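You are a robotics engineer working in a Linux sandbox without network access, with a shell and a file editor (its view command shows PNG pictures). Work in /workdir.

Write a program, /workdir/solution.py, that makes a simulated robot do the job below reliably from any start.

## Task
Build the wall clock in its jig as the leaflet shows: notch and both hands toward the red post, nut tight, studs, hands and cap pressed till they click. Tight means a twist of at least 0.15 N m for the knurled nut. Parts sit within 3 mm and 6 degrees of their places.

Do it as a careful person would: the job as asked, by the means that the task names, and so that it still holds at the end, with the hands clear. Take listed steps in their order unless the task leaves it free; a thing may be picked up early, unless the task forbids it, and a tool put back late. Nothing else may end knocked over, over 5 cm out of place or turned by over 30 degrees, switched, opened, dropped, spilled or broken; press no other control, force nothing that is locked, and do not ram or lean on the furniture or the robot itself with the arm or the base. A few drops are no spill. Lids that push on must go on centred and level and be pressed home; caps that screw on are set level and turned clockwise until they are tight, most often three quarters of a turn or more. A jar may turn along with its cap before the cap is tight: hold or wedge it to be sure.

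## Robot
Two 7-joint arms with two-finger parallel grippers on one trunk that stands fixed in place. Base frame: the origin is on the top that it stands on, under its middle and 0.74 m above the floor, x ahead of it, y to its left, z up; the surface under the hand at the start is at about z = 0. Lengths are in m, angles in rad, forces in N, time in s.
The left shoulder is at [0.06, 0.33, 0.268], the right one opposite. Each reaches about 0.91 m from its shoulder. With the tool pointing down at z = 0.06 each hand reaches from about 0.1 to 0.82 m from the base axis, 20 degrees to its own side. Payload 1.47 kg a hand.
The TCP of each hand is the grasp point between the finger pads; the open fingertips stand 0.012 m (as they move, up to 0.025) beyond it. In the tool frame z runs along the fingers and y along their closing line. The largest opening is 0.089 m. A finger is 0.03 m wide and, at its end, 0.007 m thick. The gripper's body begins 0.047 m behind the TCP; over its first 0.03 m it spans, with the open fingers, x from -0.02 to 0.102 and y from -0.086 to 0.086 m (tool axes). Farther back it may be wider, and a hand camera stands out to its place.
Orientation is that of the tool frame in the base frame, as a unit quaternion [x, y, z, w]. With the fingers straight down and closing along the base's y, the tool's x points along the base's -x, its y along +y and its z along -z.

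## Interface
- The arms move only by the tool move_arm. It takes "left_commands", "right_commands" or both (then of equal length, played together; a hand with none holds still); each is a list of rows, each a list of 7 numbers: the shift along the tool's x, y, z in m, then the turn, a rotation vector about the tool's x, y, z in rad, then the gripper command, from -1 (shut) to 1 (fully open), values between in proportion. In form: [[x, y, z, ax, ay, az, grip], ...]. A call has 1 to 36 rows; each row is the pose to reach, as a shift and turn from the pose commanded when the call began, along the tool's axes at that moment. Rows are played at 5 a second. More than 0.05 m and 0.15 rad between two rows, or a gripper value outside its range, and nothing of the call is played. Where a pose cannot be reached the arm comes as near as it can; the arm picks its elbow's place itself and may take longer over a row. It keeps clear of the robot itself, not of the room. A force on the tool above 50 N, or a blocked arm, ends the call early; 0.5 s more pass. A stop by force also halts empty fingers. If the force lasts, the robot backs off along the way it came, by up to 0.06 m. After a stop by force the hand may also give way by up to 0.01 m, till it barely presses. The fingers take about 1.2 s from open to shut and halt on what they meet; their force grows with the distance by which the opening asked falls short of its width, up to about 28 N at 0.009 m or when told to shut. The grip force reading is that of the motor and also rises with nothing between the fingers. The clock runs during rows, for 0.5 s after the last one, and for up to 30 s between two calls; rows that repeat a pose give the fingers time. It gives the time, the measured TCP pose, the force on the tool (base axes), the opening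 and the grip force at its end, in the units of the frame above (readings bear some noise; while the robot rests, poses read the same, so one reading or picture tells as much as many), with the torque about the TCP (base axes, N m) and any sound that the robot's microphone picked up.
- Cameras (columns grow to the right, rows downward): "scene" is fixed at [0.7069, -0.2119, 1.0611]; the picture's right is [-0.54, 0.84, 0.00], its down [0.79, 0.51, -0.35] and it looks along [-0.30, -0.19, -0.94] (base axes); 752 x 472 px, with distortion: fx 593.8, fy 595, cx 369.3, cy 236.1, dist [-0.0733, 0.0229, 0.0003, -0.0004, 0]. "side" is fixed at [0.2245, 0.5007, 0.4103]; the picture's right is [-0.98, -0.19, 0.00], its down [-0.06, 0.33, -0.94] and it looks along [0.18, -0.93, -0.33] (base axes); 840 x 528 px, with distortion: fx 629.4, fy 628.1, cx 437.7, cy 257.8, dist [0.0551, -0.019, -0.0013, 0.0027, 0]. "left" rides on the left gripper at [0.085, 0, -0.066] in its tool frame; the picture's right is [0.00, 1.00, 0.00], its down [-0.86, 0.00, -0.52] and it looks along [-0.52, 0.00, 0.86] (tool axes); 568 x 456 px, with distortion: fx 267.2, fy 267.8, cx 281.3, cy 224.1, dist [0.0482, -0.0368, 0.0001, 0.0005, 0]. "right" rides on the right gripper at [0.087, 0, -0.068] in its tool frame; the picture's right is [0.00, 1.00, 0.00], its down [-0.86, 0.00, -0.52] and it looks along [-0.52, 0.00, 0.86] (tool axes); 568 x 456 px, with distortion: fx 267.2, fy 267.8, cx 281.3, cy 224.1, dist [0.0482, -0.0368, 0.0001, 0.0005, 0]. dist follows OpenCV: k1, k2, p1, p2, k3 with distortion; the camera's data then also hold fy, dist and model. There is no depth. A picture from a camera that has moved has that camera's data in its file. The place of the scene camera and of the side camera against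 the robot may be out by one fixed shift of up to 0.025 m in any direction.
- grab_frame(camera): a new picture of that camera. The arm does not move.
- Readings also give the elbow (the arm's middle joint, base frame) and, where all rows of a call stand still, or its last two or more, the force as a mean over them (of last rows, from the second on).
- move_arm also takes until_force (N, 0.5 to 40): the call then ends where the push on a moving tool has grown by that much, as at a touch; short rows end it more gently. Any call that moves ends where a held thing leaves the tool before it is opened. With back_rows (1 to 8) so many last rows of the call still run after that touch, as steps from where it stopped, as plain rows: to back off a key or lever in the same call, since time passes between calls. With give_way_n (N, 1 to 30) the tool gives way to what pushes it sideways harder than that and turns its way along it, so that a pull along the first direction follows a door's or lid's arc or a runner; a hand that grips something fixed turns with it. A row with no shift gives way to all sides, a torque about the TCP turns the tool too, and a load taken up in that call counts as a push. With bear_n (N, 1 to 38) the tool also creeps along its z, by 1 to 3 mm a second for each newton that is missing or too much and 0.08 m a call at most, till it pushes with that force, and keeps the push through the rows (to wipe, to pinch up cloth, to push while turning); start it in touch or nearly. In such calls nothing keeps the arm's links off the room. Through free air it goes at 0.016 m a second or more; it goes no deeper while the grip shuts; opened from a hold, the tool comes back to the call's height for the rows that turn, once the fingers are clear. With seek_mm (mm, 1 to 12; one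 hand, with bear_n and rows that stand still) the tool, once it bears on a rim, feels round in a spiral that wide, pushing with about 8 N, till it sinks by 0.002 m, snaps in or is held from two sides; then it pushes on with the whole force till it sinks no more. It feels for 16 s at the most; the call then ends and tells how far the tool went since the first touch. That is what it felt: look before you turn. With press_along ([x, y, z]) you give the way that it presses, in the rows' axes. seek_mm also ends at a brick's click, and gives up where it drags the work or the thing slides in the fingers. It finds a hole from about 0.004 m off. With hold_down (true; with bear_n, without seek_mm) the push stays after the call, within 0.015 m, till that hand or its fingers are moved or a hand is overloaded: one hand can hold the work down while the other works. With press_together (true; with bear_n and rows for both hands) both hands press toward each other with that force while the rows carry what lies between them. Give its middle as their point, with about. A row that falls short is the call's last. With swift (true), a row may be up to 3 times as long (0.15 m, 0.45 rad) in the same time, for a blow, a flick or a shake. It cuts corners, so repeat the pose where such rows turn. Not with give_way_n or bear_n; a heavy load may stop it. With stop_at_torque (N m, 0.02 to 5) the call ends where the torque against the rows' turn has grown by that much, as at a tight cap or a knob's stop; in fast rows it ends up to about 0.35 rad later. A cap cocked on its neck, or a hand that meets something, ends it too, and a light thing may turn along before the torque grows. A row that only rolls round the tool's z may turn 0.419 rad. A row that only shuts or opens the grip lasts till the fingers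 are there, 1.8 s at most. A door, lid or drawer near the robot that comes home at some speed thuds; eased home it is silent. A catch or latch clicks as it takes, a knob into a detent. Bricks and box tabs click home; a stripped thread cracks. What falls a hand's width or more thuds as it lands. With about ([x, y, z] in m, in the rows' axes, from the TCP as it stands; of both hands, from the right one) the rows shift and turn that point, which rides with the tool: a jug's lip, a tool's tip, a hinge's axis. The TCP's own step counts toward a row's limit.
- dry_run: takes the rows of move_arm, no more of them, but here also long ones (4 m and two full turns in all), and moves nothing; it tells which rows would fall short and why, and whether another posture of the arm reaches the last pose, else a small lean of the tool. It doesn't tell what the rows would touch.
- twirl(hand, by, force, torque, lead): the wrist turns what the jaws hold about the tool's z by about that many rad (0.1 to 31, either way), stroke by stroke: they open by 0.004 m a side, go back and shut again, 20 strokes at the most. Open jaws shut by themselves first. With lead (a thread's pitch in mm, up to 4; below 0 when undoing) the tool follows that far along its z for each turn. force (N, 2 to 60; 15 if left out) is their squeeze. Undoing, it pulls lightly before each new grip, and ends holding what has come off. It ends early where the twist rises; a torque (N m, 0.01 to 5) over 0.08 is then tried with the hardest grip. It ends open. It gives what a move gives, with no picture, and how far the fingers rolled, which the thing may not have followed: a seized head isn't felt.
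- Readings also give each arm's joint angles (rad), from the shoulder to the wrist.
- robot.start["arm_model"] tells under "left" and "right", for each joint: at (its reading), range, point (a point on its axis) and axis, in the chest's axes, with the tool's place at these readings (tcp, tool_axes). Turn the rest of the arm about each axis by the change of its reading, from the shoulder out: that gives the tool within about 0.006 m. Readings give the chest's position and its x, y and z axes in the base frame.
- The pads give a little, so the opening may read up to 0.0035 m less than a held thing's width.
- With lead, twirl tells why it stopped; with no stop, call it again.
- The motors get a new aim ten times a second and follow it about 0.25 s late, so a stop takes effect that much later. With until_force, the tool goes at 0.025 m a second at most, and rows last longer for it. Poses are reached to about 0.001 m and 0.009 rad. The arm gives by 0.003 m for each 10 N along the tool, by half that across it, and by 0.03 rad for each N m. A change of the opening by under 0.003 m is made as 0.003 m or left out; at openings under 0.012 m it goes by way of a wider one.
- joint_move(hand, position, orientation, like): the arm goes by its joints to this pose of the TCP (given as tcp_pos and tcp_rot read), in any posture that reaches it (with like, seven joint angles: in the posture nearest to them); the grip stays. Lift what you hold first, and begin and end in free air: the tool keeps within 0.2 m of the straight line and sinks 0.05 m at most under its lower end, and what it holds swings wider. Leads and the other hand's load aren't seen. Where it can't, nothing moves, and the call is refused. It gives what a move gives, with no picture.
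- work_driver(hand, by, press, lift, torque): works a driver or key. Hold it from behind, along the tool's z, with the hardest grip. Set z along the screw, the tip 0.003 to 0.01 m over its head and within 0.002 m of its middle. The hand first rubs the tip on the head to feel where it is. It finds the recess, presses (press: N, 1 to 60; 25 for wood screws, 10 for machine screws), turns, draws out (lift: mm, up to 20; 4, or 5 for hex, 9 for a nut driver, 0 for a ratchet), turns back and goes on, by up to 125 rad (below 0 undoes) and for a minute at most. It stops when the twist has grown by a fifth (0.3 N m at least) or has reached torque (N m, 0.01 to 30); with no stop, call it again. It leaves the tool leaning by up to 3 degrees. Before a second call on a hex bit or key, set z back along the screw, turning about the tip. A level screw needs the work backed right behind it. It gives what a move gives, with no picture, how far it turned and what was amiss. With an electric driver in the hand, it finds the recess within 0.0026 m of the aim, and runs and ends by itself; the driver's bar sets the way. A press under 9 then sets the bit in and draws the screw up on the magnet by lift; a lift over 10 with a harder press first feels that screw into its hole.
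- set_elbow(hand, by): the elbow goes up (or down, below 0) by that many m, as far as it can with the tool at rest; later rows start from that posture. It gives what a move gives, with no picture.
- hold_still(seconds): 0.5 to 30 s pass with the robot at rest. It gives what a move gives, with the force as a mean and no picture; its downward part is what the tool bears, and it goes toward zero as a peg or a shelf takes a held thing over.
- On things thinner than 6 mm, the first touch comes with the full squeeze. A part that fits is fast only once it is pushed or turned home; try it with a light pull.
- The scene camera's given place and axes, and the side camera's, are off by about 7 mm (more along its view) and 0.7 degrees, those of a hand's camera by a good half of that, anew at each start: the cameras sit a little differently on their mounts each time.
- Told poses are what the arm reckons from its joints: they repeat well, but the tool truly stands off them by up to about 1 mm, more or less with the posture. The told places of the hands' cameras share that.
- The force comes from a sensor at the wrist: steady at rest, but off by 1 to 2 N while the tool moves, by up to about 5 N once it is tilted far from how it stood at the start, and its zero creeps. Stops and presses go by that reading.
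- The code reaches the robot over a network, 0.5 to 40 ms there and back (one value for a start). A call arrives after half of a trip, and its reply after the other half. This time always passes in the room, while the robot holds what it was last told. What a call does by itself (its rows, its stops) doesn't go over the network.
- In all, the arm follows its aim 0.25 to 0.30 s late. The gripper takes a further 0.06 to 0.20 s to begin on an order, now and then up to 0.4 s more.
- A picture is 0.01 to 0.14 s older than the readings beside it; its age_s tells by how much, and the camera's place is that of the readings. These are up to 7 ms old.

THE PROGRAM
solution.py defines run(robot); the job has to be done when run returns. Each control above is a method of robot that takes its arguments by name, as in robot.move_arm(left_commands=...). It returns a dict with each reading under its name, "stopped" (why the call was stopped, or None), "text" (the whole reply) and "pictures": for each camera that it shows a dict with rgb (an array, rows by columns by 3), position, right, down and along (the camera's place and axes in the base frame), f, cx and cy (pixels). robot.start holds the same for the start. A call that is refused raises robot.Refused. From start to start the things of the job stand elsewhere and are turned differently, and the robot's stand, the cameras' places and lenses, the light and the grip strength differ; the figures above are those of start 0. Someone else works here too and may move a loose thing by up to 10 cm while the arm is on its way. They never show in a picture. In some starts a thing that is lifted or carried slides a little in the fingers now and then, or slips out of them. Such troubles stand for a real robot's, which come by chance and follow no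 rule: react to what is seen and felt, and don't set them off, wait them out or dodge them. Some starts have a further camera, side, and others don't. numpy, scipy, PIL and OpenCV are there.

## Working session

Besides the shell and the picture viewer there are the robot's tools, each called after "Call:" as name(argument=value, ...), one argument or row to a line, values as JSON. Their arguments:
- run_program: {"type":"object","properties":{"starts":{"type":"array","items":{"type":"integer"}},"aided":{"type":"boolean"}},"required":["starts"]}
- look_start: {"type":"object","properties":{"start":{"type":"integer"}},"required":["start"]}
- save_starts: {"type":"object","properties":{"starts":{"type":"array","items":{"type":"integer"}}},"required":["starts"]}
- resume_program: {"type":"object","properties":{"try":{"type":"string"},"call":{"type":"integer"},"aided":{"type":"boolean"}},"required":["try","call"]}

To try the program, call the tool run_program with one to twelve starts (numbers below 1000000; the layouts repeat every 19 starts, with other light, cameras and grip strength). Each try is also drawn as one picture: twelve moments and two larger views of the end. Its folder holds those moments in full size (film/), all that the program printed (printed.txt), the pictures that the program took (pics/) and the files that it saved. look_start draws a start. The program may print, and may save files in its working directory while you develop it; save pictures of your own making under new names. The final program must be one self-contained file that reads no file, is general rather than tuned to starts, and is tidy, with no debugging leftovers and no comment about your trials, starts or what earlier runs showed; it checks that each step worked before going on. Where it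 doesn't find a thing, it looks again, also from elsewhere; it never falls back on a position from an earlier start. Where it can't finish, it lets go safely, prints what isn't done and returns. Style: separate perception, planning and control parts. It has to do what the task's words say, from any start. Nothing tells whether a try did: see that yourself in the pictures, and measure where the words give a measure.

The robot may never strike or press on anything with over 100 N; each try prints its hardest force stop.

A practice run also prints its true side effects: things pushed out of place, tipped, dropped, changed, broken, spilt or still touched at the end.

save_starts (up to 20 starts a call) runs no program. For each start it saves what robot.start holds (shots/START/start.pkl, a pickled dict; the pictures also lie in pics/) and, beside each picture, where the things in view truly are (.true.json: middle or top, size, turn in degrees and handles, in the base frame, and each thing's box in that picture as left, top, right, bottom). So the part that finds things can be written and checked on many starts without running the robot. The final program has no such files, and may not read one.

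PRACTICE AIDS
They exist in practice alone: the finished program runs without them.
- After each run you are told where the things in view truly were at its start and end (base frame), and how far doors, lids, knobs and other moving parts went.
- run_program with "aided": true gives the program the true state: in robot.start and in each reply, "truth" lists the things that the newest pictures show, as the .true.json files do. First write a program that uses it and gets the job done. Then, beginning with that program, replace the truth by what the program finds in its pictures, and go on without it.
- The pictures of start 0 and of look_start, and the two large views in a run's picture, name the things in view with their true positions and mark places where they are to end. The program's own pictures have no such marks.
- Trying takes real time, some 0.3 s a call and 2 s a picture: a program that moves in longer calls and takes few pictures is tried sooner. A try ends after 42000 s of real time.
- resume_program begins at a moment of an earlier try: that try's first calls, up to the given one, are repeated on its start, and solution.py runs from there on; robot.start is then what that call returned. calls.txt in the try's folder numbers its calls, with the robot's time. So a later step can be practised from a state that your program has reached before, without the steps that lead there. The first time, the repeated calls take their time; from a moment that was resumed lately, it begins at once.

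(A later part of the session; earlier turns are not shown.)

```bash
cd /workdir && wc -l src/*.py && cat src/00_head.py src/10_models.py
```

```text
  176 src/00_head.py
  160 src/10_models.py
  332 src/20_perception.py
  153 src/22_silhouettes.py
  190 src/24_search.py
  187 src/30_planning.py
   92 src/32_bench.py
  158 src/34_grasps.py
  162 src/40_control.py
   58 src/45_rig.py
  102 src/50_job.py
   10 src/60_debug.py
 1780 total
"""Builds the wall clock in its jig with the arm that stands nearer to it.

The file has five parts: geometry and the kit's dimensions, perception, planning, control and the job itself.
Lengths are in metres, angles in radians, forces in newtons. A pose is a 4 x 4 matrix in the base frame.
"""
import copy
import itertools
from dataclasses import dataclass
from functools import cached_property

import cv2
import numpy as np
from scipy import ndimage
from scipy.optimize import least_squares
from scipy.spatial.transform import Rotation
import pickle, time, traceback  #DBG
np.set_printoptions(precision=4, suppress=True, linewidth=250)  #DBG
_LOG = {'file': None, 'n': 0, 't0': time.time(), 't': 0, 'calls': 0}  #DBG
def log(*a):  #DBG
    if _LOG['file'] is None: _LOG['file'] = open('log.txt', 'w', buffering=1)  #DBG
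    print('[%d %.0f %.0f]' % (_LOG['calls'], _LOG['t'], time.time() - _LOG['t0']), *a, file=_LOG['file'])  #DBG
def _watch(limit):  #DBG
    import threading, os, ctypes  #DBG
    main = threading.get_ident()  #DBG
    def bark():  #DBG
        time.sleep(limit); log('WATCHDOG'); ctypes.pythonapi.PyThreadState_SetAsyncExc(ctypes.c_ulong(main), ctypes.py_object(KeyboardInterrupt)); time.sleep(60); os._exit(3)  #DBG
    threading.Thread(target=bark, daemon=True).start()  #DBG
def mm(v): return np.round(np.asarray(v, float) * 1e3, 2)  #DBG

# ======================================================================================================================
# Geometry
# ======================================================================================================================

X, Y, Z = np.eye(3)


class Trouble(Exception):
    """A step could not be done."""


def unit(vector):
    vector = np.asarray(vector, float)
    return vector / np.linalg.norm(vector, axis=-1, keepdims=True)


def wrap(angle):
    return (angle + np.pi) % (2 * np.pi) - np.pi


def make_pose(position=(0, 0, 0), turn=None):
    """The pose with this position and this turn, given as a matrix or as a rotation vector."""
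    pose = np.eye(4)
    pose[:3, 3] = position
    if turn is not None:
        turn = np.asarray(turn, float)
        pose[:3, :3] = turn if turn.ndim == 2 else cv2.Rodrigues(turn)[0]
    return pose


def flat_pose(x, y, yaw=0.0, z=0.0):
    return make_pose((x, y, z), yaw * Z)


def inverse(pose):
    return make_pose(-pose[:3, :3].T @ pose[:3, 3], pose[:3, :3].T)


def place(pose, points):
    """Points given in the frame of a pose, expressed in the frame that the pose is given in."""
    return np.asarray(points, float) @ pose[:3, :3].T + pose[:3, 3]


def shifted(pose, shift):
    return make_pose(shift) @ pose


def turned(pose, point, turn):
    """The pose turned by a rotation vector about a point."""
    point = np.asarray(point, float)
    return make_pose(point, turn) @ make_pose(-point) @ pose


def turn_of(pose):
    return Rotation.from_matrix(pose[..., :3, :3]).as_rotvec()


def yaw_of(pose):
    return np.arctan2(pose[1, 0], pose[0, 0])


def heading(yaw):
    return np.array([np.cos(yaw), np.sin(yaw), 0.0])


def hand_down(position, yaw, lean=0.0):
    """A tool pose with the fingers down and the camera on the side `yaw`; with `lean` the wrist goes that way too."""
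    return flat_pose(*position[:2], yaw, position[2]) @ make_pose(turn=lean * Y) @ make_pose(turn=np.pi * X)


@dataclass
class Box:
    pose: np.ndarray
    half: np.ndarray

    @classmethod
    def spanning(cls, frame, low, high):
        low, high = np.array(low, float), np.array(high, float)
        return cls(frame @ make_pose((low + high) / 2), (high - low) / 2)

    def distance(self, points):
        over = np.abs((points - self.pose[:3, 3]) @ self.pose[:3, :3]) - self.half
        return np.linalg.norm(np.maximum(over, 0), axis=-1) + np.minimum(over.max(-1), 0)

    def crossing(self, start, ways, margin):
        """Where the lines start + t * way enter and leave the solid, grown by the margin."""
        start, ways = (start - self.pose[:3, 3]) @ self.pose[:3, :3], ways @ self.pose[:3, :3] + 1e-12
        ends = np.stack([(side * (self.half + margin) - start) / ways for side in (-1, 1)])
        return ends.min(0).max(-1), ends.max(0).min(-1)


@dataclass
class Column:
    """An upright cylinder."""
    centre: np.ndarray
    radius: float
    low: float
    high: float

    def distance(self, points):
        side = np.hypot(points[..., 0] - self.centre[0], points[..., 1] - self.centre[1]) - self.radius
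        ends = np.maximum(self.low - points[..., 2], points[..., 2] - self.high)
        return np.hypot(np.maximum(side, 0), np.maximum(ends, 0)) + np.minimum(np.maximum(side, ends), 0)

    def crossing(self, start, ways, margin):
        enter, leave = round_crossing(start[:2] - self.centre[:2], ways[..., :2], self.radius + margin)
        ends = np.stack([(height - start[2]) / (ways[..., 2] + 1e-12) for height in (self.low - margin, self.high + margin)])
        return np.maximum(enter, ends.min(0)), np.minimum(leave, ends.max(0))


@dataclass
class Ball:
    centre: np.ndarray
    radius: float

    def distance(self, points):
        return np.linalg.norm(points - self.centre, axis=-1) - self.radius

    def crossing(self, start, ways, margin):
        return round_crossing(start - self.centre, ways, self.radius + margin)


def round_crossing(start, ways, radius):
    """Where lines enter and leave a circle or sphere about the origin; they leave first if they miss it."""
    square = (ways * ways).sum(-1) + 1e-18
    nearest = -(ways @ start) / square
    excess = nearest ** 2 - (start @ start - radius ** 2) / square
    half = np.sign(excess) * np.sqrt(np.abs(excess))
    return nearest - half, nearest + half


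def hidden(solids, eye, points, margin):
    """Which points have a solid, grown by the margin, between them and the eye."""
    blocked = np.zeros(np.shape(points)[:-1], bool)
    for solid in solids:
        enter, leave = solid.crossing(eye, points - eye, margin)
        blocked |= (enter < leave) & (enter < 1) & (enter > 0)
    return blocked


def distance_to(solids, points):
    nearest = np.full(np.shape(points)[:-1], np.inf)
    for solid in solids:
        nearest = np.minimum(nearest, solid.distance(points))
    return nearest


# ----------------------------------------------------------------------------------------------------------------------
# Dimensions. The jig's frame lies on the table under the shaft, with x toward the red post.
# ----------------------------------------------------------------------------------------------------------------------

PLATE_LOW, PLATE_HIGH = (-0.07, -0.07, 0.0), (0.115, 0.07, 0.01)
POSTS = [(x, y) for x in (-0.055, 0.055) for y in (-0.055, 0.055)]
POST_RADIUS, POST_TOP = 0.0059, 0.0663
RED_POST, RED_POST_RADIUS, RED_POST_TOP = (0.098, 0.0), 0.0039, 0.08
HOUSING_HALF, POCKET_HALF, HOUSING_TOP = 0.0358, 0.0288, 0.057
MOVEMENT_HALF, MOVEMENT_TOP = 0.028, 0.061
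SHAFT_STEPS = [(0.004, 0.085), (0.0027, 0.093), (0.0018, 0.1), (0.0012, 0.105)]  # radius and top of each step
THREAD_TOP, SHAFT_TIP = SHAFT_STEPS[0][1], SHAFT_STEPS[-1][1]

BOARD_HALF, BOARD_TOP, RIDGE_TOP = (0.08, 0.125), 0.014, 0.022
BOARD_HOLES = [(-0.058, y) for y in (0.052, 0.0, -0.052, -0.104)]
RIDGES = [((0.052, y), 0.003) for y in (0.102, 0.058, -0.01, -0.052)]  # middle and half width; all are 0.036 long
RIDGES += [((-0.005, y), 0.005) for y in (0.1, 0.048)] + [((-0.005, y), 0.003) for y in (-0.063, -0.103)]

FACE_RADIUS, FACE_THICKNESS, FACE_HOLE = 0.1, 0.006, 0.0046
NOTCH_ROOT, NOTCH_HALF_WIDTH = 0.093, 0.005
STUD_HOLES = [0.08 * heading(quarter * np.pi / 2) for quarter in range(4)]
STAND_RADIUS, STAND_TOP = 0.045, 0.04

LEAFLET_HALF_WIDTH, LEAFLET_TOP, LEAFLET_SLOPE = 0.21, 0.265, 0.62  # its frame lies under its lower edge


@dataclass(frozen=True)
class Part:
    """A part that goes on the shaft. Its frame lies in its underside, at the hole, with x toward its long end."""
    name: str
    radius: float
    hole: float
    height: float
    seat: float  # height of its underside in the finished clock
    slot: tuple = None  # x, y and yaw on the parts board
    blade: tuple = ()  # half of the outline of its long end


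HANGER = Part("hanger", 0.01, 0.0043, 0.002, 0.061, (-0.005, -0.062, -np.pi / 2),
              ((-0.01, 0.004), (-0.004, 0.01), (0.046, 0.01), (0.052, 0.004)))
RUBBER = Part("rubber washer", 0.0105, 0.0044, 0.003, 0.063, (-0.005, 0.1, 0.0))
BRASS = Part("brass washer", 0.01, 0.0043, 0.002, 0.072, (-0.005, 0.048, 0.0))
NUT = Part("nut", 0.0125, 0.004, 0.009, 0.074)
HOUR = Part("hour hand", 0.007, 0.0026, 0.007, 0.086, (0.052, 0.09, -np.pi / 2),
            ((-0.015, 0.0043), (0.004, 0.003), (0.036, 0.0055), (0.051, 0.0)))
MINUTE = Part("minute hand", 0.007, 0.00175, 0.007, 0.093, (0.052, -0.02, -np.pi / 2),
              ((-0.015, 0.0043), (0.004, 0.003), (0.05, 0.004), (0.071, 0.0)))
CAP = Part("cap", 0.0065, 0.0, 0.011, 0.1)
BOARD_PARTS = (HANGER, RUBBER, BRASS, HOUR, MINUTE)
FACE_SEAT = 0.066


@dataclass(frozen=True)
class Body:
    """A small turned part that lies about loose: convex pieces, each given as rings of radius and height."""
    name: str
    pieces: tuple

    def rings(self, piece):
        angles = np.arange(24) * np.pi / 12
        return np.array([(radius * np.cos(angle), radius * np.sin(angle), z) for radius, z in piece for angle in angles])

    def underside(self, pose):
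        return min(place(pose, self.rings(piece))[:, 2].min() for piece in self.pieces)

    @property
    def width(self):
        return 2 * max(radius for radius, _ in self.pieces[0])

    @property
    def height(self):
        return max(z for _, z in self.pieces[0])

    @property
    def middle(self):
        return self.height / 2 * Z

    @property
    def reach(self):
        return max(np.hypot(radius, z - self.middle[2]) for piece in self.pieces for radius, z in piece)


STUD_PIN = 0.006
STUD_BODY = Body("stud", (((0.006, 0.0), (0.006, 0.0088), (0.0048, 0.01), (0.005, 0.0012)),
                          ((0.0024, 0.0), (0.0024, -0.0046), (0.0013, -0.006))))
NUT_BODY = Body("nut", (((0.0125, 0.0), (0.0125, 0.009)),))
CAP_BODY = Body("cap", (((0.0065, 0.0), (0.0065, 0.009), (0.0045, 0.011), (0.005, 0.002)),))


@dataclass(eq=False)
class Item:
    """A loose part and where it lies."""
    body: Body
    pose: np.ndarray

    @property
    def centre(self):
        return place(self.pose, self.body.middle)

    @property
    def axis(self):
        return self.pose[:3, 2]

    @property
    def ball(self):
        return Ball(self.centre, self.body.reach)


CAMERA_PLACE, CAMERA_SLANT = (0.086, 0.0, -0.067), 0.543  # in the tool frame; it looks past the fingertips
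FULL_OPENING = 0.089
FINGER_HALF_WIDTH = 0.015


def fingertip(opening):
    """How far the fingertips stand beyond the TCP."""
    return float(np.interp(opening, [0, 0.008, 0.025, 0.04, 0.06, 0.089], [0.0244, 0.025, 0.0252, 0.0241, 0.021, 0.0124]))


def gripper_balls(opening):
    """Spheres that fill the gripper, in the tool frame; those of the fingers come first."""
    tip, half = fingertip(opening), opening / 2
    rows = []
    for side, (back, radius) in itertools.product((-1, 1), ((0.003, 0.0035), (0.009, 0.0035), (0.018, 0.006),
                                                           (0.027, 0.006), (0.036, 0.006), (0.045, 0.008))):
        rows += [(x, side * (half + radius), tip - back, radius)
                 for x in np.linspace(-1, 1, 6 if radius < 0.005 else 4) * (FINGER_HALF_WIDTH - 0.85 * radius)]
    joint, knuckle = np.array([half + 0.01, tip - 0.055]), np.array([0.043 + 0.362 * opening, -0.043 - 0.36 * opening])
    for side, x, share in itertools.product((-1, 1), (-0.006, 0.006), np.linspace(0, 1, 4)):
        y, z = joint + share * (knuckle - joint)
        rows.append((x, side * y, z, 0.01))
    rows += [(x, y, -0.063, 0.013) for x in (-0.01, 0.01) for y in (-0.036, -0.012, 0.012, 0.036)]
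    rows += [(0, y, z, 0.028) for y in (-0.021, 0.021) for z in (-0.085, -0.11, -0.135)]
    rows += [(-0.043, y, z, 0.012) for y in (-0.007, 0.007) for z in (-0.093, -0.117)]
    rows += [(0.087, 0, -0.087, 0.023), (0.058, 0, -0.112, 0.012)]
    rows += [(0, 0, z, 0.04) for z in (-0.17, -0.21, -0.25)]
    return np.array(rows)


def jig_solids(jig):
    return [Box.spanning(jig, PLATE_LOW, PLATE_HIGH),
            Box.spanning(jig, (-HOUSING_HALF, -HOUSING_HALF, 0), (HOUSING_HALF, HOUSING_HALF, HOUSING_TOP)),
            Box.spanning(jig, (-MOVEMENT_HALF, -MOVEMENT_HALF, 0), (MOVEMENT_HALF, MOVEMENT_HALF, MOVEMENT_TOP)),
            Column(jig[:2, 3], 0.004, 0, SHAFT_TIP),
            Column(place(jig, (*RED_POST, 0)), RED_POST_RADIUS, 0, RED_POST_TOP),
            *[Column(place(jig, (*post, 0)), POST_RADIUS, 0, POST_TOP) for post in POSTS]]


def board_solids(board):
    return [Box.spanning(board, (-BOARD_HALF[0], -BOARD_HALF[1], 0), (*BOARD_HALF, BOARD_TOP)),
            *[Box.spanning(board, (x - 0.018, y - half, 0), (x + 0.018, y + half, RIDGE_TOP)) for (x, y), half in RIDGES]]


def part_solids(part, pose):
    solids = [Column(pose[:2, 3], part.radius, pose[2, 3], pose[2, 3] + part.height)]
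    if part.blade:
        xs, ys = zip(*part.blade)
        solids.append(Box.spanning(pose, (min(xs), -max(ys), 0), (max(xs), max(ys), 0.002)))
    return solids
```

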